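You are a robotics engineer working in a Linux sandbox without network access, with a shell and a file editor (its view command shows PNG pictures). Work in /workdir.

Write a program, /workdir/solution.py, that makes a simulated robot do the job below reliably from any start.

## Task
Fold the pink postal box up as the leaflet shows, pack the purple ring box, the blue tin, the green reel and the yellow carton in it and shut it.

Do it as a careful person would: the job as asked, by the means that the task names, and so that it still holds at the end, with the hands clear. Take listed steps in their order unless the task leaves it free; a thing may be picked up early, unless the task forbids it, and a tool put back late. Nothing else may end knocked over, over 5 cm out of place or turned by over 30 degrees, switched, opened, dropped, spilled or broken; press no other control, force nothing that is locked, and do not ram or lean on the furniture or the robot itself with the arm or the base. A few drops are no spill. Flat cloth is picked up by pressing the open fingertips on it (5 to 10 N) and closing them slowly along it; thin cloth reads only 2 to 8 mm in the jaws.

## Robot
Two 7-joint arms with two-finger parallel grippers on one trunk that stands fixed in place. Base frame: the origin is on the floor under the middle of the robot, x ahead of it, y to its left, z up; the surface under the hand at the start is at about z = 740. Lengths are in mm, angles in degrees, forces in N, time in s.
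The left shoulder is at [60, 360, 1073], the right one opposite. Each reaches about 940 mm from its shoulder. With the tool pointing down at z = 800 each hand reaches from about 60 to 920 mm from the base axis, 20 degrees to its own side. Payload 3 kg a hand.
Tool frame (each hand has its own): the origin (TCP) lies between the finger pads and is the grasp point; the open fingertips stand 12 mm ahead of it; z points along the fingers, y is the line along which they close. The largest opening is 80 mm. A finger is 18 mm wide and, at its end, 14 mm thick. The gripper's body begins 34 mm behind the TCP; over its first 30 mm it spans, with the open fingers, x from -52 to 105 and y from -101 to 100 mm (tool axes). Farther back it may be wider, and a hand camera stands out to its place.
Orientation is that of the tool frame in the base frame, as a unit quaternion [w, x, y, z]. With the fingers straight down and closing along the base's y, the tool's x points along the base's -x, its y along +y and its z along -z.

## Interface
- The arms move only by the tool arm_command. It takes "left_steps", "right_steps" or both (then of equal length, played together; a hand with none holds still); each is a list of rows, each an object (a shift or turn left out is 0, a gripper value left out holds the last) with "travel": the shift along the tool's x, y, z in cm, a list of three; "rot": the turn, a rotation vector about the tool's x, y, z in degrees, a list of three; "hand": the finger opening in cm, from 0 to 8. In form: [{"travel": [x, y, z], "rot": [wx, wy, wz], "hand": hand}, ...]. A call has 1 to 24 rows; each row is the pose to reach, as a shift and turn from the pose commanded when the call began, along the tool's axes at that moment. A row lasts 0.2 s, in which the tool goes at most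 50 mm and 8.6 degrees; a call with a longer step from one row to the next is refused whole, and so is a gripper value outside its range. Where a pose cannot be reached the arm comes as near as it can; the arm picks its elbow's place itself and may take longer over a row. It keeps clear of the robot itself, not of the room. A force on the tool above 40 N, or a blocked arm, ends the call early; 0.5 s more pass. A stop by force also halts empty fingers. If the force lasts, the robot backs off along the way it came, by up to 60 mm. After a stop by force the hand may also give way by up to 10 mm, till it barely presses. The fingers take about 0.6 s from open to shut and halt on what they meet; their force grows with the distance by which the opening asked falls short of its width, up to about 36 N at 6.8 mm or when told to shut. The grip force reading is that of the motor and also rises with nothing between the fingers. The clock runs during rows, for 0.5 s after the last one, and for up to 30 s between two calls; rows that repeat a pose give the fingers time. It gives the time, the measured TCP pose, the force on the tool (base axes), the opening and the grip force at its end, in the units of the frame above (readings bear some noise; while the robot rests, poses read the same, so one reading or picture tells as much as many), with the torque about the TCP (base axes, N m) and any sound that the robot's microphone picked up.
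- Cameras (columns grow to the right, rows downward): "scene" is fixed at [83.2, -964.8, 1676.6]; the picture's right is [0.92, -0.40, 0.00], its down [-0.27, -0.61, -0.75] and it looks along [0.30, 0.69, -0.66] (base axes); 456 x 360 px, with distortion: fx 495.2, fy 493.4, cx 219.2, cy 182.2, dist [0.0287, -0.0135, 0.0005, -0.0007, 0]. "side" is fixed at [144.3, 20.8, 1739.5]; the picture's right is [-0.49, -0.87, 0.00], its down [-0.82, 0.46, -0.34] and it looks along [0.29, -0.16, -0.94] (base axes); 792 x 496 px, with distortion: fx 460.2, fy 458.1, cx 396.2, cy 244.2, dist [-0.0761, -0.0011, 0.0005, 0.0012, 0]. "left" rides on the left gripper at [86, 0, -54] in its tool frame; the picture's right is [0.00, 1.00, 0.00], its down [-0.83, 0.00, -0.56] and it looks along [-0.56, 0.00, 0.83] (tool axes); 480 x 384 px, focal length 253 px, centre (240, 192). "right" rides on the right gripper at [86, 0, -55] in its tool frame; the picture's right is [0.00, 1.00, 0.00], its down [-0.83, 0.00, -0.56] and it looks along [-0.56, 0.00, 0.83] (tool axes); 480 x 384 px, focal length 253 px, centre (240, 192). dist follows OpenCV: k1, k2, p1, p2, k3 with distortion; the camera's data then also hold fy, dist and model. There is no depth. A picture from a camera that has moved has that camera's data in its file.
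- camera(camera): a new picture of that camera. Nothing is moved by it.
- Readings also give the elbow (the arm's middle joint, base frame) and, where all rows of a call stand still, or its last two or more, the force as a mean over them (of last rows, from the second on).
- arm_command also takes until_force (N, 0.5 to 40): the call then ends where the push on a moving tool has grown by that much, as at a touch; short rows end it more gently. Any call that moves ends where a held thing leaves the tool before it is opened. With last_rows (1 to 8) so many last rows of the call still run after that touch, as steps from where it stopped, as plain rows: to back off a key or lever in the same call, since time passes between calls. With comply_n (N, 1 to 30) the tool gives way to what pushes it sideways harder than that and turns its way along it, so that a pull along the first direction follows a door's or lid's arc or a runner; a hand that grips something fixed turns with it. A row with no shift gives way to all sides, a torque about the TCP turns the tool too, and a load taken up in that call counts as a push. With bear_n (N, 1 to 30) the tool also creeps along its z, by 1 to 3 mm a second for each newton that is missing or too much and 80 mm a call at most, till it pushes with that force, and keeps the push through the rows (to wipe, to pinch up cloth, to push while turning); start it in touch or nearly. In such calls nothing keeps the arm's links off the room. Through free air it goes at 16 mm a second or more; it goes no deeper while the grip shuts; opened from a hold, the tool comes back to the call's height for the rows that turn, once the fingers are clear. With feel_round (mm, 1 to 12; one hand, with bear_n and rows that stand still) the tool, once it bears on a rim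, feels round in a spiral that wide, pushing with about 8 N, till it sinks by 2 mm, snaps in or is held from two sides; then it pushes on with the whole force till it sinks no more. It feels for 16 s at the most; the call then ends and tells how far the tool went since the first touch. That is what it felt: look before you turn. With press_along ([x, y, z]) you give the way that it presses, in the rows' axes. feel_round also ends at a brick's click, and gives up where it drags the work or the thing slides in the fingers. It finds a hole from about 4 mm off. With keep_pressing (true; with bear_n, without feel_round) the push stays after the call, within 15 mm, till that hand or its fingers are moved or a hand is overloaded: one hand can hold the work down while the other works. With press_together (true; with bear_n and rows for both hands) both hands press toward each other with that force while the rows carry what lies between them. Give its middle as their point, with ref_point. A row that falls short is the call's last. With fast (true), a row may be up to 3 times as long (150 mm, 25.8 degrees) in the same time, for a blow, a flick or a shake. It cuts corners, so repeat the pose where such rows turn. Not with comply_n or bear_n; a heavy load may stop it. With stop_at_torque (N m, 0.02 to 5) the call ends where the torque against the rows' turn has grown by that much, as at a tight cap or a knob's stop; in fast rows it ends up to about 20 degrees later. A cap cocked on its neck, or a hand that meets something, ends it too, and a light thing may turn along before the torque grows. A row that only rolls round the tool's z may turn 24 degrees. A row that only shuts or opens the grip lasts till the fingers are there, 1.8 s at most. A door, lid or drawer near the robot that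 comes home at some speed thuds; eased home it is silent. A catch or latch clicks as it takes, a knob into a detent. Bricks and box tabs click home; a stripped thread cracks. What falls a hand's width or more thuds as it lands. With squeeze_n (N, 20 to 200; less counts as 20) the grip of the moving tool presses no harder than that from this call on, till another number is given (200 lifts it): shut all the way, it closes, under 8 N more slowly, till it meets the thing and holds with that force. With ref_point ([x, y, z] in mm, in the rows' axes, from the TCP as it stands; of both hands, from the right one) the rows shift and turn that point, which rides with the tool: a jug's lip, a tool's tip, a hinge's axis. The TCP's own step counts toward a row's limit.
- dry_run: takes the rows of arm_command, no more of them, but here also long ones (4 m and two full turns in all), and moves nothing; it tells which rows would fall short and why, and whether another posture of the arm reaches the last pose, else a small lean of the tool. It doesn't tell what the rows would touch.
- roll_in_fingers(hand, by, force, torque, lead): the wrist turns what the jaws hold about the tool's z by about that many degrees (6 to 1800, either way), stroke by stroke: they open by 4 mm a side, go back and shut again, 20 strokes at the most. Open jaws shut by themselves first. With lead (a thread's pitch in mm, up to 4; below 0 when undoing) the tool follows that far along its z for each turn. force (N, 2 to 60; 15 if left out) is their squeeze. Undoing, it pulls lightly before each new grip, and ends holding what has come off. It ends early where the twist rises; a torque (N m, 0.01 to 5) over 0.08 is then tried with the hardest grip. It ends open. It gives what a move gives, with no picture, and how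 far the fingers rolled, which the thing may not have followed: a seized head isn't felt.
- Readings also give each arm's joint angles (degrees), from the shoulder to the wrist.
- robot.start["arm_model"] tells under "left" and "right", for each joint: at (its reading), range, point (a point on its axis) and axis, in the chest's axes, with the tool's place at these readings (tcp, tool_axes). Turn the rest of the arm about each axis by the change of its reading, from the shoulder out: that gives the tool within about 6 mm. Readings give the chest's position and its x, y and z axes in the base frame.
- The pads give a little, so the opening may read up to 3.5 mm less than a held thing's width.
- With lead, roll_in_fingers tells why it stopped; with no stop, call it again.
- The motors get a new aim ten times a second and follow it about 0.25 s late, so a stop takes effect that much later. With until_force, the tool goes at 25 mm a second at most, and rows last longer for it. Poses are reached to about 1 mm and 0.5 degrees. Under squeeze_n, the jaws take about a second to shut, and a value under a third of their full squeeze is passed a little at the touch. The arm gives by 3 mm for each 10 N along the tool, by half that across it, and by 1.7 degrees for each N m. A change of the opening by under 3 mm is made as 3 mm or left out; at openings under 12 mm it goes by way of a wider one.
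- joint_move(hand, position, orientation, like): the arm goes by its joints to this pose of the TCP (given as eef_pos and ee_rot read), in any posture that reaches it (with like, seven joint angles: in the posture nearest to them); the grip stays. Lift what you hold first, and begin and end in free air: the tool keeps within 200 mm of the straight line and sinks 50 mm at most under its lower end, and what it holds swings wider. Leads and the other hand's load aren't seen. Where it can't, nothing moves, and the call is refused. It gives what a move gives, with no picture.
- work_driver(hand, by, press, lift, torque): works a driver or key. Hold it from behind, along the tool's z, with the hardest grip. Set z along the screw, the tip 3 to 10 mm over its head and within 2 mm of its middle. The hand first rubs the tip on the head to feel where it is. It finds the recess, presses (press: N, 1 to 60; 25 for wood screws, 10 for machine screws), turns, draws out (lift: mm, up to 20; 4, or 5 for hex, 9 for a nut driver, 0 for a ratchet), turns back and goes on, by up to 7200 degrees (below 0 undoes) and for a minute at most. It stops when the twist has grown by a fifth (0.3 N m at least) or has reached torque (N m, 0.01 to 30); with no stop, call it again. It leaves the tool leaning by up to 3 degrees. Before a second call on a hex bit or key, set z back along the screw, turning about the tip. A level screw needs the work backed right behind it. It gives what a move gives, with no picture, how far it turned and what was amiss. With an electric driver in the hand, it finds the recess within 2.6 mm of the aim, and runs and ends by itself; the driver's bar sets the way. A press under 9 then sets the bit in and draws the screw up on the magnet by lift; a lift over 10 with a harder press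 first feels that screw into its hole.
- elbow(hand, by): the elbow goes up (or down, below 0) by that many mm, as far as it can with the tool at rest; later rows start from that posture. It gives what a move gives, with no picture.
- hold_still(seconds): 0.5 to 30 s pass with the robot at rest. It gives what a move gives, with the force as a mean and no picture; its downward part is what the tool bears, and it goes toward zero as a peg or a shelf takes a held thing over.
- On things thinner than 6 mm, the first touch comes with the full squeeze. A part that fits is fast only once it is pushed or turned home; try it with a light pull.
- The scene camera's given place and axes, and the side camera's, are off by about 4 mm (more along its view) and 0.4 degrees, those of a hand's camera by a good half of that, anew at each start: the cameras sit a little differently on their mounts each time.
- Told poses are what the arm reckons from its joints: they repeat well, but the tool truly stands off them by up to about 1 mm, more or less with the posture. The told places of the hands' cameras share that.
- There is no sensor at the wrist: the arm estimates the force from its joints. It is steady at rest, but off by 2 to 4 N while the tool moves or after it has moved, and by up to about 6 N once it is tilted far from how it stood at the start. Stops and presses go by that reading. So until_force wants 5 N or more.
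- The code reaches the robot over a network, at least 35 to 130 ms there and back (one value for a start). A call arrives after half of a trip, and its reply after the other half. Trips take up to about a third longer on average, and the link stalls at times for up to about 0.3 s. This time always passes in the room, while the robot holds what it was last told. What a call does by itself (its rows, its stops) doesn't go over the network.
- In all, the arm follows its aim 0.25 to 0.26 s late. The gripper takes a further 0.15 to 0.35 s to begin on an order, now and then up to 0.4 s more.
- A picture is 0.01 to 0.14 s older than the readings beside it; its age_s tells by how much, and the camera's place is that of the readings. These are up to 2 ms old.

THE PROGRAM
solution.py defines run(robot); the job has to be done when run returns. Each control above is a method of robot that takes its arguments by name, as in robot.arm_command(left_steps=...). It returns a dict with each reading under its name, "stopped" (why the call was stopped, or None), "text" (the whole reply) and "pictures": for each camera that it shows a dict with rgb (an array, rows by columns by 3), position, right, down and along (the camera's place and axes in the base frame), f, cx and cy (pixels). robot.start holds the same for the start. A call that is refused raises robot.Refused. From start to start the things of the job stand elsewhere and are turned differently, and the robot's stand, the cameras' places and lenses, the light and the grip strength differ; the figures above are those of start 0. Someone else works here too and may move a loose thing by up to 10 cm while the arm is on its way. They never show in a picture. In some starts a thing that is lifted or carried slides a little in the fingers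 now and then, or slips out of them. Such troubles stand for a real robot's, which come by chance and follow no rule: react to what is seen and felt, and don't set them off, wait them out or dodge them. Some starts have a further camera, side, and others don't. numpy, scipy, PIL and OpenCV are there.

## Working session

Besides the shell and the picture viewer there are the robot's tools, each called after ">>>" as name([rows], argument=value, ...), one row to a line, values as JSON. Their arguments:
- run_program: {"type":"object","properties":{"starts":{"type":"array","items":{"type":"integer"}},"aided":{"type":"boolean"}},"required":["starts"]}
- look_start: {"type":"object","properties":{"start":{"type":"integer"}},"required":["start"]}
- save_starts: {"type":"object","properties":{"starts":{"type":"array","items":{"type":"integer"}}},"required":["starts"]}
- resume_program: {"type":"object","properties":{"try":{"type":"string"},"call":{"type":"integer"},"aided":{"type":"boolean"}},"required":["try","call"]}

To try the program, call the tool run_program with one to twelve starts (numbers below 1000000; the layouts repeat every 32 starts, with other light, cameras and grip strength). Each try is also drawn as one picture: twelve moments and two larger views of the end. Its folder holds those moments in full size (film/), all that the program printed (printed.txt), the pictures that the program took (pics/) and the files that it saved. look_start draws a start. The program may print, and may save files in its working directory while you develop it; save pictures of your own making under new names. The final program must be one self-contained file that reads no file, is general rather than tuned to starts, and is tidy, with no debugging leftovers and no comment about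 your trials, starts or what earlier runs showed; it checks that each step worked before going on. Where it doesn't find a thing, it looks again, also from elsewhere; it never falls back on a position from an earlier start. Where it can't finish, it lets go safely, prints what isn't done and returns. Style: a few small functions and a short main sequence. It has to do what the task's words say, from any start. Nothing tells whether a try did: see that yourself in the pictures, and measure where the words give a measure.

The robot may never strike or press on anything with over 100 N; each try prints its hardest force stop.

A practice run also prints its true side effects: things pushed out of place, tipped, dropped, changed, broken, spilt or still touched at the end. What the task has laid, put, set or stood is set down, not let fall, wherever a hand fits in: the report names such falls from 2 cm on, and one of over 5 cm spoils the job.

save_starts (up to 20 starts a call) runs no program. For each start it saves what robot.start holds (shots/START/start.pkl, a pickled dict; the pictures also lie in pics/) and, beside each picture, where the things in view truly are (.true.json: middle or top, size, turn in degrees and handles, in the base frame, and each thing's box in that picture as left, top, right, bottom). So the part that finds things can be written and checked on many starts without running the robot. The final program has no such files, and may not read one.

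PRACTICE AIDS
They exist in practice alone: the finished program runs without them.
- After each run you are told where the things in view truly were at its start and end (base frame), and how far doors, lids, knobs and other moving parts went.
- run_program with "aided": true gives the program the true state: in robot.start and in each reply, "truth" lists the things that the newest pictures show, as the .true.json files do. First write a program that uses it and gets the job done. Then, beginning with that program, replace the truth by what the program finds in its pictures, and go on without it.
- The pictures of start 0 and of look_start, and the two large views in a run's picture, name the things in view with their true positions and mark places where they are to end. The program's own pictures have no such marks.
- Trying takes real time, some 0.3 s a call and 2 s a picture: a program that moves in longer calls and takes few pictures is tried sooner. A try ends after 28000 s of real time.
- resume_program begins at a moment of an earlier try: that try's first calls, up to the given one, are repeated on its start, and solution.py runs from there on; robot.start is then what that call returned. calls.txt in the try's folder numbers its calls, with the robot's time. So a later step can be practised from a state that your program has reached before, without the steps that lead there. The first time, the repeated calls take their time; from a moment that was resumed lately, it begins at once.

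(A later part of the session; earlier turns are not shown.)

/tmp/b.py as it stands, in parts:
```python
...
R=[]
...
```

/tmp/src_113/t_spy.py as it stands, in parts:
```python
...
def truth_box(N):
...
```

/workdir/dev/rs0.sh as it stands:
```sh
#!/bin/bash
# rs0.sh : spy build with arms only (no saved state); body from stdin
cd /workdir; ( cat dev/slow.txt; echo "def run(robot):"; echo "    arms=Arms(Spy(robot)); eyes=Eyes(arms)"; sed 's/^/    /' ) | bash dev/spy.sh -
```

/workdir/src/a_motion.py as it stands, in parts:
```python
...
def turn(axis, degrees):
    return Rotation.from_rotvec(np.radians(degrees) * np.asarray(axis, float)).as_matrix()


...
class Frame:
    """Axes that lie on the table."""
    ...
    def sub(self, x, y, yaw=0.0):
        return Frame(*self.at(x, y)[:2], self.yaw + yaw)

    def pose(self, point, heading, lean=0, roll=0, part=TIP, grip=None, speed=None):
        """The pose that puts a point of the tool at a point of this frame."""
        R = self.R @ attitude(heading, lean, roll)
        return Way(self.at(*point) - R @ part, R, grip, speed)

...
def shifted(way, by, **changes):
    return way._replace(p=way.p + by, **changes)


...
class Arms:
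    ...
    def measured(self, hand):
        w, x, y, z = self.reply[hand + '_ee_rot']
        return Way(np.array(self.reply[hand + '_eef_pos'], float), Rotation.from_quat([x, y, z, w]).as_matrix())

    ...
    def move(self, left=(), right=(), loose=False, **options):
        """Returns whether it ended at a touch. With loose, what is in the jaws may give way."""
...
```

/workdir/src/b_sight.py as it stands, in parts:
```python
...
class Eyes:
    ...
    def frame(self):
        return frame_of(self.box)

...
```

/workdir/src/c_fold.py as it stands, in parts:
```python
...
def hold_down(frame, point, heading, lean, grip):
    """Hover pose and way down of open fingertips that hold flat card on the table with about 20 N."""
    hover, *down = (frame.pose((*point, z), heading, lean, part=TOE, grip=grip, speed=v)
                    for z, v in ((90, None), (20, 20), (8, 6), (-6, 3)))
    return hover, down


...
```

```bash
cd /workdir && cat src/b_sight.py; cat src/d_pack.py
```

```text
# ---------------------------------------------------------------- seeing

Panel = namedtuple('Panel', 'parent hinge axis outline')


def mirrored(half):
    return half + [(-x, y) for x, y in half[::-1]]


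def blank_panels():
    """Each panel of the flat blank: its parent, a point on its hinge, the way it extends from there, its outline."""
    panels = {
        'base': (None, (0, 66.5), -Y, mirrored([(96.5, -66.5), (96.5, 66.5)])),
        'back': (None, (0, 66.5), Y, mirrored([(95, 66.5), (95, 109.5)])),
        'lid': ('back', (0, 109.5), Y, mirrored([(93, 109.5), (93, 233)])),
        'flap': ('lid', (0, 233), Y, mirrored([(87.5, 233), (76, 268)])),
        'front': ('base', (0, -66.5), -Y, mirrored([(95, -110), (95, -66.5)])),
        'top': ('front', (0, -110), -Y, mirrored([(94, -118), (94, -108.5)])),
        'inner': ('top', (0, -116.5), -Y,
                  mirrored([(38, -158), (38, -161), (70, -161), (70, -158), (91, -158), (93.5, -116.5)]))}
    for s, name in HAND.items():
        paired = {
            'side': ('base', (96.5, 0), s * X, [(96.5, -63.5), (139.5, -63.5), (139.5, 63.5), (96.5, 63.5)]),
            'front ear': (name + ' side', (0, -63.5), -Y,
                          [(99, -63.5), (99, -119.5), (128.5, -119.5), (138, -99), (138, -63.5)]),
            'back ear': (name + ' side', (0, 63.5), Y,
                         [(99, 63.5), (138, 63.5), (138, 93.5), (128.5, 113.5), (99, 113.5)]),
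            'wing': ('lid', (92, 0), s * X, [(92, 115), (111, 125.5), (127.5, 153), (127.5, 213), (92, 226.5)])}
        for part, (parent, (x, y), way, outline) in paired.items():
            panels[f'{name} {part}'] = parent, (s * x, y), way, [(s * x, y) for x, y in outline]
    return {name: Panel(parent, np.array([*hinge, 0]), np.cross(way, Z), np.c_[outline, np.zeros(len(outline))])
            for name, (parent, hinge, way, outline) in panels.items()}


PANELS = blank_panels()
FLAT = dict.fromkeys(PANELS, 0.0)
PLACE = {'x': 9, 'y': 9, 'yaw': 9}            # how far a fit may take the box
OWN_FINGERS = [np.array([(92, 257), (150, 257), (240, 335), (240, 384), (150, 384), (92, 325)]) * (s, 1) + (240, 0)
               for s in (-1, 1)]              # the pixels that the open fingers cover
LOOKOUTS = ((520, 0, 220, 330, 0, -22), (680, 0, 300, 300, 0, -22),      # x, y, gap, height, heading, lean
            (620, 0, 150, 300, 140, -10), (500, 0, 145, 240, 70, 4))
CELL = 2.0                                    # size of a cell of the table map
MAP = np.stack(np.meshgrid(np.arange(150, 1050, CELL), np.arange(-650, 650, CELL), TABLE), -1)[:, :, 0]


def frame_of(box):
    return Frame(box['x'], box['y'], box['yaw'])


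def faces(box, eye):
    """For each panel of a box (place, yaw and hinge angles), the outline of the face that an eye sees."""
    frame = frame_of(box)
    poses, outlines = {None: (frame.R, frame.at(0, 0, 1.5))}, []
    for name, panel in PANELS.items():
        R, p = poses[panel.parent]
        folded = R @ turn(panel.axis, box[name])
        poses[name] = R, p = folded, p + (R - folded) @ panel.hinge
        outlines.append(panel.outline @ R.T + p + 1.5 * R[:, 2] * np.sign((eye - p) @ R[:, 2]))
    return outlines


def whitened(rgb):
    """The picture scaled so that the table, the least red of the large bright surfaces, is white."""
    smooth = cv2.blur(rgb, (5, 5)).reshape(-1, 3) + 1
    bright = smooth[(smooth[:, 1] > 0.6 * np.percentile(smooth[:, 1], 95)) & (smooth.max(1) < 250)]
    if not len(bright):
        return rgb / 255
    red = bright[:, 0] / bright[:, 1]
    return rgb / np.median(bright[red < 1.1 * np.percentile(red, 15)], 0)


class View:
    """A hand camera's picture. The mount holds how far the camera is shifted and turned from its told place."""

    def __init__(self, picture, mount):
        self.told = np.array(picture['position']), np.array([picture[k] for k in ('right', 'down', 'along')])
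        self.mount, self.f, self.centre = mount, picture['f'], (picture['cx'], picture['cy'])
        rgb = whitened(np.asarray(picture['rgb'], np.float32))
        self.pink = rgb[..., 0] - rgb[..., 1]
        self.clear = cv2.fillPoly(np.ones(rgb.shape[:2], np.float32), OWN_FINGERS, 0)
        self.hue, self.saturation, self.value = cv2.split(cv2.cvtColor(cv2.blur(rgb, (2, 2)), cv2.COLOR_RGB2HSV))
        self.card = (self.saturation > 0.1) & (abs(wrap(self.hue - 350)) < 35) & (self.value > 0.15)

    @property
    def eye(self):
        return self.told[0] + self.mount[:3] @ self.told[1]

    def project(self, points):
        local = (points - self.eye) @ (turn(self.mount[3:], 1) @ self.told[1]).T
        return local[..., :2] / np.maximum(local[..., 2:], 1) * self.f + self.centre

    def ground(self, pixels):
        """Where the rays through pixels meet the table."""
        rays = np.insert((pixels - self.centre) / self.f, 2, 1, -1) @ turn(self.mount[3:], 1) @ self.told[1]
        return self.eye + rays * (TABLE - self.eye[2]) / np.minimum(rays[..., 2:], -1e-3)

    def sample(self, image, pixels):
        return cv2.remap(image.astype(np.float32), pixels.astype(np.float32), None, cv2.INTER_LINEAR)

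    def on_table(self, image):
        return self.sample(image * self.clear, self.project(MAP))

    def shade(self, box):
        """The box's outline as this camera sees it against the table, in cells of the map."""
        eye = self.eye
        cast = lambda face: eye + (face - eye) * (TABLE - eye[2]) / np.minimum(face[:, 2:] - eye[2], -1)
        return [(cast(face) - MAP[0, 0])[:, :2] / CELL for face in faces(box, eye)]


def filled(outlines, shape, origin=(0, 0)):
    mask = np.zeros(shape, np.float32)
    for outline in outlines:
        cv2.fillPoly(mask, [np.round((outline - origin) * 8).astype(np.int32)], 1, shift=3)
    return mask


def card_map(view, edge):
    """The table map: 1 where card shows, -1 where none does, 0 where it is hidden or the leaflet may stand."""
    return view.on_table(2.0 * view.card - 1) * (MAP[..., 0] < edge + DEPTH)


def locate(views, maps, box, spins):
    """The place and yaw at which the box covers the most card and the least else."""
    options = []
    for spin in spins:
        trial = {**box, 'yaw': box['yaw'] + spin}
        origin = (frame_of(trial).origin - MAP[0, 0])[:2] / CELL - 170
        shapes = [filled(view.shade(trial), (341, 341), origin) for view in views]
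        score = sum(cv2.filter2D(card, -1, shape, borderType=cv2.BORDER_CONSTANT) for card, shape in zip(maps, shapes))
        x, y, _ = MAP.reshape(-1, 3)[score.argmax()]
        options.append((score.max(), {**trial, 'x': x, 'y': y}))
    return max(options, key=lambda option: option[0])[1]


def cover(views, maps, box):
    """How much card the box covers, less what else it covers."""
    return sum((card * filled(view.shade(box), card.shape)).sum() for view, card in zip(views, maps))


def rim_points(view, box, reach):
    """Points on the box's outer outline, and where the card's edge really shows next to each of them."""
    outlines = [view.project(face) for face in faces(box, view.eye)]
    body, rows, first = filled(outlines, view.pink.shape), [], 0
    for outline in outlines:
        outside = -np.sign(cv2.contourArea(outline.astype(np.float32), True))
        for i, (a, b) in enumerate(zip(outline, np.roll(outline, -1, 0))):
            length, normal = np.linalg.norm(b - a), outside * (b - a)[::-1] * (-1, 1)
            rows += [(first + i, first + (i + 1) % len(outline), k, *(a + k * (b - a)), *(normal / length))
                     for k in np.arange(2, min(length, 900) - 1.9, 3) / length]
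        first += len(outline)
    rows = np.array(rows)
    steps = np.arange(-reach - 2, reach + 2.1, 0.5)
    across = rows[:, None, 3:5] + steps[:, None] * rows[:, None, 5:]
    beyond = view.sample(body, across)[:, (steps > 1.9) & (steps < 4.1)]
    on_rim = (view.sample(view.clear, across).min(1) > 0.99) & (beyond.max(1) < 0.01)
    rows, profile = rows[on_rim], view.sample(view.pink, across)[on_rim]
    inner, outer = profile[:, :-8] + profile[:, 2:-6], profile[:, 8:] + profile[:, 6:-2]
    best, each = (inner - 2 * abs(outer)).argmax(1)[:, None], np.arange(len(rows))[:, None]
    window = profile[each, best + np.arange(9)]
    fall = np.maximum(window[:, :-1] - window[:, 1:], 0) ** 2
    offset = (fall * (steps[best + np.arange(8)] + 0.25)).sum(1) / (fall.sum(1) + 1e-9)
    found = (inner - 2 * abs(outer))[each, best][:, 0] > 0.08
    rows[:, 3:5] += offset[:, None] * rows[:, 5:]
    return rows[found], len(rows)


def rim_errors(view, box, rows):
    """How far, in pixels, the box's outline lies from the edges found."""
    corners, k = view.project(np.vstack(faces(box, view.eye))), rows[:, 2:3]
    points = corners[rows[:, 0].astype(int)] * (1 - k) + corners[rows[:, 1].astype(int)] * k
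    return ((points - rows[:, 3:5]) * rows[:, 5:]).sum(1)


def refine(views, box, play, mounts=()):
    """Fits the box's outline to the card's edges; also returns the share of the outline that lies on them."""
    start = values = np.r_[[box[key] for key in play], np.zeros(6 * len(mounts))]
    spread = np.r_[list(play.values()), [2.5, 2.5, 2.5, 0.25, 0.25, 0.25] * len(mounts)]

    def state(values):
        for mount, part in zip(mounts, values[len(play):].reshape(-1, 6)):
            mount[:] = part
        return {**box, **dict(zip(play, values))}

    for reach in (9, 6, 4, 3, 3):
        rims = [rim_points(view, state(values), reach) for view in views]
        errors = lambda v: np.concatenate([rim_errors(view, state(v), rows) for view, (rows, _) in zip(views, rims)])
        error = errors(values)
        slope = np.array([(errors(values + step) - error) / 0.01 for step in 0.01 * np.eye(len(values))])
        change = np.zeros(len(values))
        for _ in range(5):
            weighted = slope / (1 + ((error + change @ slope) / (reach / 4)) ** 2)
            change = -np.linalg.solve(weighted @ slope.T + np.diag(spread ** -2.0),
                                      weighted @ error + (values - start) / spread ** 2)
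        values = values + change
    return state(values), (abs(error + change @ slope) < 1.5).sum() / max(sum(count for _, count in rims), 200)


def fit_box(views, box, free, edge, spins):
    """The box that best explains the pictures, with the free hinges tried at every angle, and how well it does."""
    maps, expected = [card_map(view, edge) for view in views], box
    for _ in range(2):
        box = locate(views, maps, box, spins)
        box, spins = refine(views, box, PLACE)[0], (-3, 0, 3)
        for name in free:
            box = max(({**box, name: angle} for angle in (box[name], expected[name], *range(0, 121, 6))),
                      key=lambda trial: cover(views, maps, trial) - 2 * abs(trial[name] - expected[name]))
    return refine(views, box, {**PLACE, **dict.fromkeys(free, 5)})


def front_edge(views):
    """The x at which the pale table begins."""
    shown = sum(view.on_table(view.value) for view in views) / (sum(view.on_table(1.0) for view in views) + 1e-6)
    profile = np.median(shown[abs(MAP[:, 0, 1]) < 380], 0)[:200]
    return MAP[0, 6 + np.argmax(profile[8:] - profile[:-8] + profile[8:]), 0]


def fit_thing(view, thing, pixels):
    """The place at which a thing's outline matches that of a blob, and the misfit in mm."""
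    (*size, height), ways = thing.size, polar(np.arange(5, 360, 10))
    foot = np.sign(ways.T) * (np.array(size) / 2 - thing.corner) + thing.corner * ways.T
    corners = np.vstack([np.insert(foot, 2, z, 1) for z in (0, height)])
    middle, reach = view.ground(pixels.mean(0)), (pixels @ ways).max(0)
    middle += (view.eye - middle) * 0.7 * height / (view.eye[2] - TABLE)

    def errors(values):
        place = Frame(*values[:3])
        outline = view.project(corners @ place.R.T + place.origin)
        return np.r_[(outline @ ways).max(0) + values[3] - reach, 3 * values[3]]
    fits = [least_squares(errors, [*middle[:2], yaw, 0], loss='soft_l1') for yaw in range(0, 180, 45)]
    fit = min(fits, key=lambda fit: fit.cost)
    return Frame(*fit.x[:3]), np.sqrt(np.mean(fit.fun ** 2) + 0.1) * np.linalg.norm(middle - view.eye) / view.f


def find_thing(view, name, edge):
    """The places in a picture at which a thing may stand, each with its misfit."""
    thing, (x, y, _) = THINGS[name], view.ground(np.indices(view.hue.shape)[::-1].T.astype(float)).T
    within = (x > edge + 4) & (x < edge + DEPTH + 90) & (abs(y) < 580) & (view.clear > 0) & ~view.card
    coloured = within & (abs(wrap(view.hue - thing.hue)) < 22) & (view.saturation > 0.2) & (view.value > 0.2)
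    dark = within & (view.value < 0.55 * cv2.blur(view.value, (61, 61)))
    vivid, found = coloured & (view.saturation * view.value > 0.12), []
    morph = lambda mask, way, size: cv2.morphologyEx(mask.astype(np.uint8), way, np.ones((size, size)))
    for mask in (coloured | dark, coloured, morph(coloured, cv2.MORPH_OPEN, 3)):
        _, labels = cv2.connectedComponents(morph(mask, cv2.MORPH_CLOSE, 11))
        counts = np.bincount(labels[vivid])
        for label in 1 + np.flatnonzero(counts[1:] > 25):
            hull = cv2.convexHull(cv2.findNonZero((labels == label).astype(np.uint8)))
            if counts[label] > 0.17 * cv2.contourArea(hull):
                found.append(fit_thing(view, thing, hull[:, 0].astype(float)))
    return found


class Eyes:
    """Keeps track of the table's edge, the box and the things with the cameras on the hands."""

    def __init__(self, arms):
        self.arms, self.mounts = arms, {hand: np.zeros(6) for hand in HAND.values()}
        self.edge, self.box, self.places = None, None, {}

    @property
    def frame(self):
        return frame_of(self.box)

    @property
    def middle(self):
        corners = np.vstack(faces(self.box, Z))
        return (corners.min(0) + corners.max(0))[:2] / 2

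    def views(self, waiting=None, **poses):
        """Pictures from these poses, with the hand on the waiting side out of the way."""
        if waiting and np.linalg.norm(self.arms.aim[HAND[waiting]].p - aside(waiting).p) > 20:
            self.arms.travel(**{HAND[waiting]: aside(waiting)})
        with suppress(OutOfReach):
            self.arms.travel(**poses)
        return [View(self.arms.robot.camera(camera=hand)['pictures'][hand], self.mounts[hand]) for hand in poses]

    def pair(self, x, y, gap, height, heading, lean):
        """Views from either side of a point."""
        at = lambda s: Frame(min(x, 720), y - gap * s).pose((0, 0, height), 180 + heading * s, lean, grip=80)
        return self.views(**{HAND[s]: at(s) for s in HAND})

    def spot(self, views, name):
        """Notes where a thing stands; returns whether the views show it."""
        options = [option for view in views for option in find_thing(view, name, self.edge)]
        place, misfit = min(options, key=lambda option: option[1], default=(None, 99))
        if misfit < 3.5:
            self.places[name] = place
        return misfit < 3.5

    def search(self, names):
        """Looks over the table from one place after another till the things have shown; returns the first views."""
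        first = None
        for where in LOOKOUTS:
            views = self.pair(*where)
            first, self.edge = first or views, self.edge or front_edge(views)
            names = [name for name in names if not self.spot(views, name)]
            if not names:
                return first
        raise Trouble('I cannot find the ' + ' and the '.join(names))

    def survey(self):
        """Finds the things and the flat blank."""
        views = self.search(THINGS)
        maps = [card_map(view, self.edge) for view in views]
        self.box = locate(views, maps, {**FLAT, 'x': 550, 'y': 0, 'yaw': 0}, range(0, 360, 6))
        self.look()

    def look(self, expected=(), any_yaw=False):
        """Measures the box, and above all the hinges that are expected to have changed."""
        self.box.update(expected)
        free, near, around = [name for name in expected if name in PANELS], (-6, 0, 6), range(0, 360, 6)
        tries = ((240, around if any_yaw else near, free), (300, around, free), (240, near, PANELS))
        for height, spins, hinges in tries:
            views = self.pair(*self.middle - (50, 0), 145, height, 70, 4)
            box, match = fit_box(views, self.box, hinges, self.edge, spins)
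            if not any(box[name] for name in PANELS):
                box, match = refine(views, box, PLACE, list(self.mounts.values()))
            if match > 0.75:
                self.box = box
                return views
            if match > 0.25:
                self.box.update({key: box[key] for key in PLACE})
        raise Trouble('I cannot make out the box')

    def calibrate(self):
        """Finds how the cameras sit on the hands from views of the flat blank; returns whether they agree."""
        x, y = self.middle
        views = self.pair(x - 60, y, 150, 110, 0, 0) + self.pair(x + 40, y, 150, 260, 140, -10) + self.look()
        self.box, match = refine(views, self.box, PLACE, list(self.mounts.values()))
        return match > 0.85


# ---------------------------------------------------------------- packing

def side_of(place):
    """The side whose hand is nearer."""
    return -1 if place.origin[1] > MIDDLE else 1


def lean_at(place):
    """How far the nearer hand has to lean toward the robot, or away from it, to get at a place."""
    return np.interp(from_shoulder(place.origin), (315, 375, 745, 820), (-20, 0, 0, 25))


def beyond_walls(frame, point):
    """How far a point lies outside the box's walls; below 0 it is inside."""
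    return max(abs((point - frame.origin) @ frame.R)[:2] - (96.5, 66.5))


def grasp(eyes, name, either_way):
    """The frame of a grasp that keeps the fingers clear of walls and other things, and the width that it takes."""
    place, (length, width, _) = eyes.places[name], THINGS[name].size
    others = [other.origin for other in eyes.places.values() if other is not place]
    outside = np.sign(beyond_walls(eyes.frame, place.origin))
    turns = range(0, 360, 15 if 2 * THINGS[name].corner == width else 90)
    turns = [a for a in turns if either_way or length == width or a % 180]

    def merit(option):
        fingers = [option[0].at(x, y) for x in (-9, 9) for y in (-46, 46)]
        room = [np.linalg.norm(finger - other) for finger in fingers for other in others]
        room += [25 + 5 * outside * beyond_walls(eyes.frame, finger) for finger in fingers]
        return min(60, *room) - (wrap(option[0].yaw - 180 - 10 * side_of(place)) / 18) ** 2
    return max(((place.sub(0, 0, a), length if a % 180 else width) for a in turns), key=merit)


def approach(eyes, name, either_way):
    """Brings the nearer hand over a thing, following it if it has been moved; returns the hand and its grasp."""
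    for _ in range(4):
        place = eyes.places[name]
        side, (start, _) = side_of(place), grasp(eyes, name, either_way)
        views = eyes.views(**{HAND[side]: start.pose((0, 0, 110), 0, lean_at(place), grip=80)}, waiting=-side)
        if not eyes.spot(views, name):
            eyes.search([name])
        elif np.linalg.norm(eyes.places[name].origin - place.origin) < 12:
            return HAND[side], *grasp(eyes, name, either_way)
    raise Trouble('I cannot get over the ' + name)


def pick_up(arms, hand, start, width, floor, lean):
    """Goes down round a thing, stopping at a touch, and takes it with a light grip."""
    at = lambda z, speed, grip=None: start.pose((0, 0, z), 0, lean, grip=grip, speed=speed)
    arms.move(**{hand: [at(55, 25, width + (14 if floor else 24))]})
    if arms.move(**{hand: [at(floor + 5 + abs(lean) / 7, 5)]}, until_force=8):
        raise Trouble('a finger landed on something')
    if abs(arms.grip(hand, 0, squeeze_n=20) - width) > 5:
        raise Trouble('the thing is not in the fingers')


def set_down(arms, hand, route, floor, lean):
    """Carries a thing low along a route and lowers it by touch at the end; returns whether it got to the floor."""
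    at = lambda frame, z, speed: frame.pose((0, 0, z + abs(lean) / 7), 0, lean, speed=speed)
    for frame, height in route:
        arms.travel(height, 30, **{hand: at(frame, height, 30)})
    arms.move(**{hand: [at(frame, floor + 12, 5), at(frame, floor + 3.5, 2)]}, until_force=7)
    return arms.measured(hand).p[2] < at(frame, floor + 19, None).p[2]


def clearance(place, blank, bench):
    """How far a place is from where the blank will be slid, turned and folded."""
    gaps = [abs(place.origin[1] - MIDDLE) - 255]
    for k in np.linspace(0.2, 1, 5):
        x, y, _ = (place.origin - (1 - k) * blank.at(0, 53) - k * bench.at(0, 20)) @ blank.R
        gaps.append(np.hypot(max(abs(x) - 140, 0), max(abs(y) - 215, 0)))
    return min(gaps)


def park(arms, eyes, name):
    """Moves a thing to a free place beside the room that the folding needs."""
    hand, start, width = approach(eyes, name, True)

    def merit(spot):
        room = [35 + clearance(spot, eyes.frame, goal) for goal in (bench(eyes), eyes.frame.sub(0, 33))]
        room += [np.linalg.norm(spot.origin - place.origin) for other, place in eyes.places.items() if other != name]
        return min(110, *room) - np.linalg.norm(spot.origin - start.origin) / 50
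    side, nearest = -1 if hand == 'left' else 1, max(eyes.edge + 70, 450)
    spot = max((Frame(nearest + x, MIDDLE - side * y, 180) for x in range(0, 201, 50) for y in (325, 385)), key=merit)
    pick_up(arms, hand, start, width, 0, lean_at(start))
    set_down(arms, hand, [(spot.sub(0, 0, 0 if width == THINGS[name].size[0] else 90 * side), 45)], 0, lean_at(start))
    let_go(arms, hand, width + 9)
    eyes.places[name] = spot


def put_in(arms, eyes, name):
    """Puts a thing in its place in the box, or back where it was if that place is blocked."""
    if abs(lean_at(eyes.places[name])) > 5:
        return park(arms, eyes, name)
    hand, start, width = approach(eyes, name, False)
    frame, (x, y) = eyes.frame, THINGS[name].slot
    across, floor = (start.origin - frame.origin) @ frame.R[:, 0], 3 * (beyond_walls(frame, start.origin) < 0)
    beside = [frame.sub(np.sign(across) * 240, y, 270)] if abs(across) > 240 else []
    pick_up(arms, hand, start, width, floor, 0)
    if not set_down(arms, hand, [(place, 45) for place in beside] + [(frame.sub(x, y, 270), 62)], 3, 0):
        set_down(arms, hand, [(place, 62) for place in (*beside, start)], floor, 0)
    let_go(arms, hand, width + 9)
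```

```bash
cd /workdir && cat src/t_spy.py; cat dev/spy.sh; cat dev/slow.txt; ls runs | tail -20
```

```text
np.set_printoptions(suppress=True,linewidth=200,precision=1)
import pickle,traceback
T={}; LOG=[]; JL=[]
class Spy:
    def __init__(s,r): s.r=r; s.start=r.start; s.Refused=r.Refused; s.n=0; s.pics=[]
    def __getattr__(s,n):
        def f(**k):
            r=getattr(s.r,n)(**k); s.n+=1
            ex=[l for l in r['text'].split('\n') if l.strip() and not l.startswith(('time','left_','right_','chest','stops so','left joints','right joints','hardest'))] if n=='arm_command' else []
            ex=[l for l in ex if 'as much as was asked' not in l and 'bear_n' not in k and not('until_force' in k and 'limit' not in l and 'left the' not in l)]
            if n!='camera':
                JL.append((s.n,n,r['left_eef_pos'],r['left_joint angles'],r['left_elbow'],r['right_eef_pos'],r['right_joint angles'],r['right_elbow']))
                if r['left_elbow'][1]>425 or r['right_elbow'][1]<-470: print(' #%d'%s.n,'elbows',r['left_elbow'][1],r['right_elbow'][1])
            else: pickle.dump(JL,open('joints.pkl','wb'))
            if ex and 'click' not in ex[0] and 'Drawing' not in ex[0]: print(' #%d'%s.n,re.sub(r'\(the readings.*|; the commanded.*','',' | '.join(ex))[:130])
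            for t in r.get('truth') or []: T[t['name'].replace('pink postal box','').strip() or 'box']=dict(t,n=s.n)
            return r
        return f
TN={'back':'back wall','flap':'lid flap','front':'front wall','top':'wall top','inner':'inner wall','left wing':'left lid wing','right wing':'right lid wing'}
LONG={'ring box':'purple ring box','tin':'blue tin','reel':'green reel','carton':'yellow carton'}
SH=lambda k:''.join(w[0] for w in k.split()) if ' ' in k else k
def truth_box(N):
    if 'box' not in N: return {}
    tilt=N['box']['tilt']; b={k:N[TN.get(k,k)]['now']-(tilt if k=='back' else 0) for k in PANELS if 'now' in N.get(TN.get(k,k),{})}; b['base']=tilt
    P=[];Q=[]
    for n,q in (('box',(0,0)),('left side',(-96.5,0)),('right side',(96.5,0)),('front wall',(0,-66.5)),('back wall',(0,66.5))):
        if n in N: P.append(N[n].get('pivot',N[n]['centre'])); Q.append(q)
    if len(P)>1:
        P=np.array(P)[:,:2];Q=np.array(Q,float); Q[:,1]=66.5+(Q[:,1]-66.5)*np.cos(np.radians(tilt)); p=P-P.mean(0); q=Q-Q.mean(0)
        b['yaw']=np.degrees(np.arctan2((q[:,0]*p[:,1]-q[:,1]*p[:,0]).sum(),(p*q).sum())); b['x'],b['y']=P.mean(0)-turn(Z,b['yaw'])[:2,:2]@Q.mean(0)
    return b
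_look,_views,_spot,_fit,_cal=Eyes.look,Eyes.views,Eyes.spot,fit_box,Eyes.calibrate
Q=[]
def fit_box(*a): r=_fit(*a); Q.append(r[1]); return r
def views(self,waiting=None,**poses):
    v=_views(self,waiting,**poses); n=self.arms.robot.n
    LOG.append(([f.name for f in traceback.extract_stack()][-5:-1],n,list(poses),{k:t for k,t in T.items() if t['n']>n-len(poses)},dict(edge=self.edge,box=dict(self.box or {}),mounts={h:m.copy() for h,m in self.mounts.items()},places={k:(*p.origin[:2],p.yaw) for k,p in self.places.items()})))
    pickle.dump(LOG,open('views.pkl','wb')); return v
def look(self,expected=(),*a):
    Q.clear()
    try: return _look(self,expected,*a)
    finally:
        b=self.box; t=truth_box(LOG[-1][3]); n=self.arms.robot.n
        s='#%d %d %d %d'%(n,round(b['x']),round(b['y']),round(wrap(b['yaw'])))
        if 'x' in t:
            e=(b['x']-t['x'],b['y']-t['y'],wrap(b['yaw']-t['yaw']))
            if np.hypot(*e[:2])>1.8 or abs(e[2])>.9: s+=' ERR %.1f %.1f %.1f'%e
        if min(Q)<.86: s+=' q'+','.join('%.2f'%q for q in Q)
        for k in PANELS:
            bad=k in t and abs(b[k]-t[k])>3.5
            if bad and (k in expected or abs(b[k]-t[k])>7): s+=' %s%d/%d'%(SH(k),round(b[k]),round(t[k]))
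            elif k in expected and abs(b[k]-look.A.get(k,0))>2.5: s+=' %s%d'%(SH(k),round(b[k]))
        look.A=dict(b); stage=[f.name for f in traceback.extract_stack() if f.name in STAGE][:1]
        open('log.txt','a').write(s+' '+' '.join(stage)+'\n'); COUNT[stage[0] if stage else '']=COUNT.get(stage[0] if stage else '',0)+1
        if 'ERR' in s and not all(b[k]==0 for k in PANELS) or len(Q)>1 or re.search(r' (?!top|inner)[a-z]+-?\d+/',s): print(s)
        pickle.dump(dict(edge=self.edge,box=self.box,mounts=self.mounts,places={k:(*p.origin[:2],p.yaw) for k,p in self.places.items()}),open('state%d.pkl'%n,'wb'))
look.A={}; COUNT={}; STAGE=[f.__name__ for f in STEPS.values()]
def spot(self,views,name):
    ok=_spot(self,views,name); t=T.get(LONG[name])
    if ok and t and t['n']>self.arms.robot.n-2:
        e=self.places[name].origin[:2]-t['centre'][:2]
        if np.hypot(*e)>(3 if len(views)==1 else 6): print(' #%d'%self.arms.robot.n,name,'off',e)
    elif not ok: print(' #%d'%self.arms.robot.n,name,'unseen')
    return ok
Eyes.look,Eyes.views,Eyes.spot=look,views,spot
_run=run
def run(robot): _run(Spy(robot)); print(list(COUNT.values()))
def revive(robot,state):
    arms=Arms(Spy(robot)); eyes=Eyes(arms); s=pickle.load(open(state,'rb')) if isinstance(state,str) else state
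    eyes.edge,eyes.box=s['edge'],s['box']; eyes.places={k:Frame(*p) for k,p in s['places'].items()}
    for h in eyes.mounts: eyes.mounts[h][:]=s['mounts'][h]
    return arms,eyes
#!/bin/bash
# spy.sh [-] : solution with truth logging; with '-', stdin is appended
cd /workdir; cat src/a_motion.py src/b_sight.py src/c_fold.py src/d_pack.py src/e_job.py src/t_spy.py $1 > solution.py
def slow(arms,frame,chunk=4):
    mv=arms.move
    def show(tag):
        r=arms.reply; arms.robot.camera(camera='right'); arms.robot.camera(camera='left'); t=truth_box(T)
        loc=lambda h:' '.join('%d'%round(v) for v in (np.array(r[h+'_eef_pos'])-frame.origin)@frame.R)
        F=lambda h:' '.join('%d'%round(v) for v in np.array(r[h+'_force'])@frame.R)
        d=(np.array([t['x'],t['y'],740])-frame.origin)@frame.R
        print('%s R %s o%.0f F %s | f%d t%d i%d ear %d %d d %.0f %.0f %.0f'%(tag,loc('right'),r['right_opening'],F('right'),t['front'],t['top'],t['inner'],t['left front ear'],t['right front ear'],d[0],d[1],wrap(t['yaw']-frame.yaw)), 'L '+loc('left')+' F '+F('left') if slow.left else '','CLICK'*('click' in r['text']))
    def move(left=(),right=(),**o):
        lists = {h: w for h, w in (('left', left), ('right', right)) if len(w)}
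        rows=arms.rows([{h: w[min(i, len(w) - 1)] for h, w in lists.items()} for i in range(max(len(left), len(right)))])
        for i in range(0,len(rows),chunk):
            try: mv(**{h:[r[h] for r in rows[i:i+chunk]] for h in lists},**o)
            finally: show('%d/%d'%(min(i+chunk,len(rows)),len(rows)))
    slow.left=False
    arms.move=move; return mv
105_start30
105_start31
106_start31
107_start28
108_start28
109_start28
110_start20
111_start29
112_start29
113_start29
114_start1000
114_start1001
114_start1002
114_start1003
114_start1004
114_start1005
114_start1006
114_start1007
115_start1006
116_start1006
```

```bash
cd /workdir && ls runs/114_start1006 | head -30; cat runs/114_start1006/printed.txt; sed -n 220,275p runs/114_start1006/calls.txt | cut -c1-220; cat runs/114_start1003/printed.txt
```

```text
calls.txt
film
film.png
pics
printed.txt
solution.py
Drawing back: the thing is not in the fingers
Drawing back: stopped in row 15 (left hand): the arm was blocked (hand on something outside); the commanded pose is now the measured one
Not done: fold the flap, fold the wings, pack the things, shut the lid (it is not right after 3 tries).
220 549.2 s arm_command
221 552.0 s arm_command
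222 553.3 s arm_command
223 555.7 s joint_move
224 560.5 s arm_command
225 560.5 s camera
226 560.6 s camera
227 568.8 s arm_command
228 571.5 s arm_command
229 575.5 s arm_command
230 576.5 s arm_command
231 577.8 s arm_command
232 578.8 s arm_command
233 580.3 s arm_command
234 583.9 s arm_command
235 584.0 s camera
236 584.1 s camera
237 585.6 s arm_command
238 587.3 s joint_move
239 595.1 s arm_command
240 597.9 s arm_command
241 603.8 s arm_command
242 609.1 s arm_command
243 610.9 s arm_command
244 612.5 s arm_command
245 613.7 s arm_command
246 615.2 s joint_move
247 618.4 s arm_command
248 618.5 s camera
249 618.6 s camera
250 626.9 s arm_command
251 629.6 s arm_command
252 635.3 s arm_command
253 640.7 s arm_command
254 642.5 s arm_command
255 644.0 s arm_command
256 645.4 s arm_command
257 647.0 s joint_move
258 650.2 s arm_command
259 650.2 s camera
260 650.4 s camera
Drawing back: stopped in row 12 (left hand): the arm was blocked (hand on something outside); the commanded pose is now the measured one
The box is folded, packed and shut.
```

```bash
cd /workdir && cat runs/115_start1006/printed.txt | cut -c1-220; echo; cat runs/116_start1006/printed.txt | cut -c1-220; echo; awk '{print $4}' runs/114_start1003/calls.txt | cut -c1 | tr -d '\n' | fold -w 100
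```

```text
[506.  -40.6 740. ] -89.51197211187942
start R 52 288 104 F 2 0 0 | L -50 173 105 F 1 -1 0 | {'x': np.float64(505.6), 'y': np.float64(-40.0), 'yaw': np.float64(-89.7), 'base': 38, 'lid': -0.0, 'flap': 0.4}
[24.6, 41.3, 3.2, 94.9, 23.0, 37.5, -80.4] [17.6, 58.2, 4.4, 62.4, -5.5, 56.7, -67.7] [303.8, 243.0, 1256.1] [355.1, -259.1, 1170.2]
6/11 R 52 288 17 F 1 0 0 | L -50 171 22 F 2 0 1 | {'x': np.float64(505.6), 'y': np.float64(-39.9), 'yaw': np.float64(-89.8), 'base': 38, 'lid': -0.0, 'flap': 0.4}
11/11 R 52 288 14 F 0 1 3 | L -50 172 17 F -2 -10 20 | {'x': np.float64(505.6), 'y': np.float64(-39.9), 'yaw': np.float64(-89.8), 'base': 38, 'lid': 0.0, 'flap': 0.4}
6/54 R 53 278 14 F 0 11 0 | L -49 171 17 F -2 -10 20 | {'x': np.float64(504.8), 'y': np.float64(-38.7), 'yaw': np.float64(-90.0), 'base': 38, 'lid': 0.0, 'flap': 1.4}
12/54 R 54 275 22 F -1 10 -1 | L -49 171 17 F -3 -10 21 | {'x': np.float64(504.1), 'y': np.float64(-38.2), 'yaw': np.float64(-90.6), 'base': 38, 'lid': 0.0, 'flap': 13.1}
18/54 R 54 272 30 F 1 9 -3 | L -49 171 17 F -2 -10 21 | {'x': np.float64(504.1), 'y': np.float64(-38.2), 'yaw': np.float64(-90.6), 'base': 38, 'lid': 0.0, 'flap': 24.9}
24/54 R 54 268 38 F 3 9 1 | L -49 171 17 F -2 -10 20 | {'x': np.float64(504.1), 'y': np.float64(-38.2), 'yaw': np.float64(-90.6), 'base': 38, 'lid': 0.0, 'flap': 39.7}
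enough

start R 52 288 103 F -1 0 0 | L -50 172 113 F -1 0 0 | [501.9, -35.7, -91.2, 38.0, -0.0, 0.3] [ 21.  41.   7.  95.  19.  39. -80.] [ 20.  56.   0.  66.  -2.  55. -68.]
 R 52 288 14 F 0 -1 3 | L -50 172 17 F -2 -6 17 | [501.9, -35.7, -91.2, 38.0, 0.0, 0.3] [ 19.  52.  10.  92.  17.  31. -80.] [ 20.  66.   1.  61.  -2.  49. -67.]
 R 52 292 92 F 0 3 2 | L -49 172 17 F -1 -6 18 | [500.5, -33.7, -92.1, 38.0, 0.0, 24.4] [ 19.  52.  10.  91.  17.  31. -81.] [  6.  61.  23.  63. -25.  57. -58.]
 R 52 292 91 F 0 1 2 | L -50 172 103 F -1 0 0 | [500.5, -33.7, -92.1, 38.0, -0.0, 24.4] [ 19.  42.  10.  96.  16.  37. -78.] [  6.  61.  23.  63. -25.  57. -58.]

accaccaccaacaaaajaaaaaccaacaaaaaaaaccaacaaaaaaaaajaccaccajaaaaaaaaccaaaaaaaaajaccajaaaaaaaajajaccaaa
aaccajaccajaccaccaaaaaaaccaaaaaaaccaaaahaaaccaaaahaaaccajaaaaahaaahaaaajaccajaaaaahaaahaaaaccaaaccaa
aaaaaaaaaaaaaaaaaajaccaaaaaahaaaaaaajaccaaaaaaaaccaaaaaaaaaccaaaaaaahaaaaaaajaccaaaaaaaccajaaahaaaja
ccaaaaaaaccaaaaaaaccaaahaaaccajaaahaaajaccaaaaaaaajaccaacaaaaaaaaaccaacajacaaaaaaaaaccaacaacaaaaaaaa
ajaccaacacaaaaaaaaaccaacaaaaaaaaaccaaaaaaaaahaajacc
```

```bash
cd /workdir && cat > dev/flap0.txt <<'E'
f0=Frame(0,0,0); h=f0.sub(52,233,90).pose((41.5,0,90),-90,0,3,(0,14,12))
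m=arms.measured('right'); Rz=m.R@h.R.T; yaw=np.degrees(np.arctan2(Rz[1,0],Rz[0,0]))
o=m.p-turn(Z,yaw)@(h.p-f0.origin); frame=Frame(o[0],o[1],yaw)
def show(tag,cam=True):
    r=arms.reply
    if cam: arms.robot.camera(camera='right'); arms.robot.camera(camera='left')
    t=truth_box(T)
    loc=lambda h:' '.join('%.1f'%v for v in (np.array(r[h+'_eef_pos'])-frame.origin)@frame.R)
    F=lambda h:' '.join('%d'%round(v) for v in np.array(r[h+'_force'])@frame.R)
    print(tag,'R',loc('right'),'F',F('right'),'| L',loc('left'),'F',F('left'),'|',[round(float(t[k]),1) for k in ('x','y','yaw','base','flap') if k in t])
show('start')
E
( cat dev/flap0.txt; cat <<'E'
hover,down=hold_down(frame,(-55,172),180,18,80)
arms.move(left=down); show('down',False)
up=arms.aim['right']
wiggle=[shifted(up,Z*z,speed=2) for z in (8,0,8,0)]
for z in (0,-1,-2,-3,-4,-5,-6):
    try:
        arms.move(left=[shifted(down[-1],Z*z)]*2); arms.move(right=wiggle); show('z%d'%z,False)
    except Trouble as t: print(z,t); show('stop',False); break
arms.move(left=[hover._replace(speed=20)])
arms.move(left=down)
for n in (24,28,30):
    try:
        arms.move(left=[arms.aim['left']]*5,bear_n=n,keep_pressing=True); print(arms.reply['text'][-400:]); show('bear%d'%n,False)
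        arms.move(right=wiggle); show('after',False)
    except Trouble as t: print(n,t); show('stop',False); break
arms.move(left=[hover._replace(speed=20)]); show('up',False); print((hover.p-frame.origin)@frame.R)
E
) | bash dev/rs0.sh
```

```text
(no output)
```

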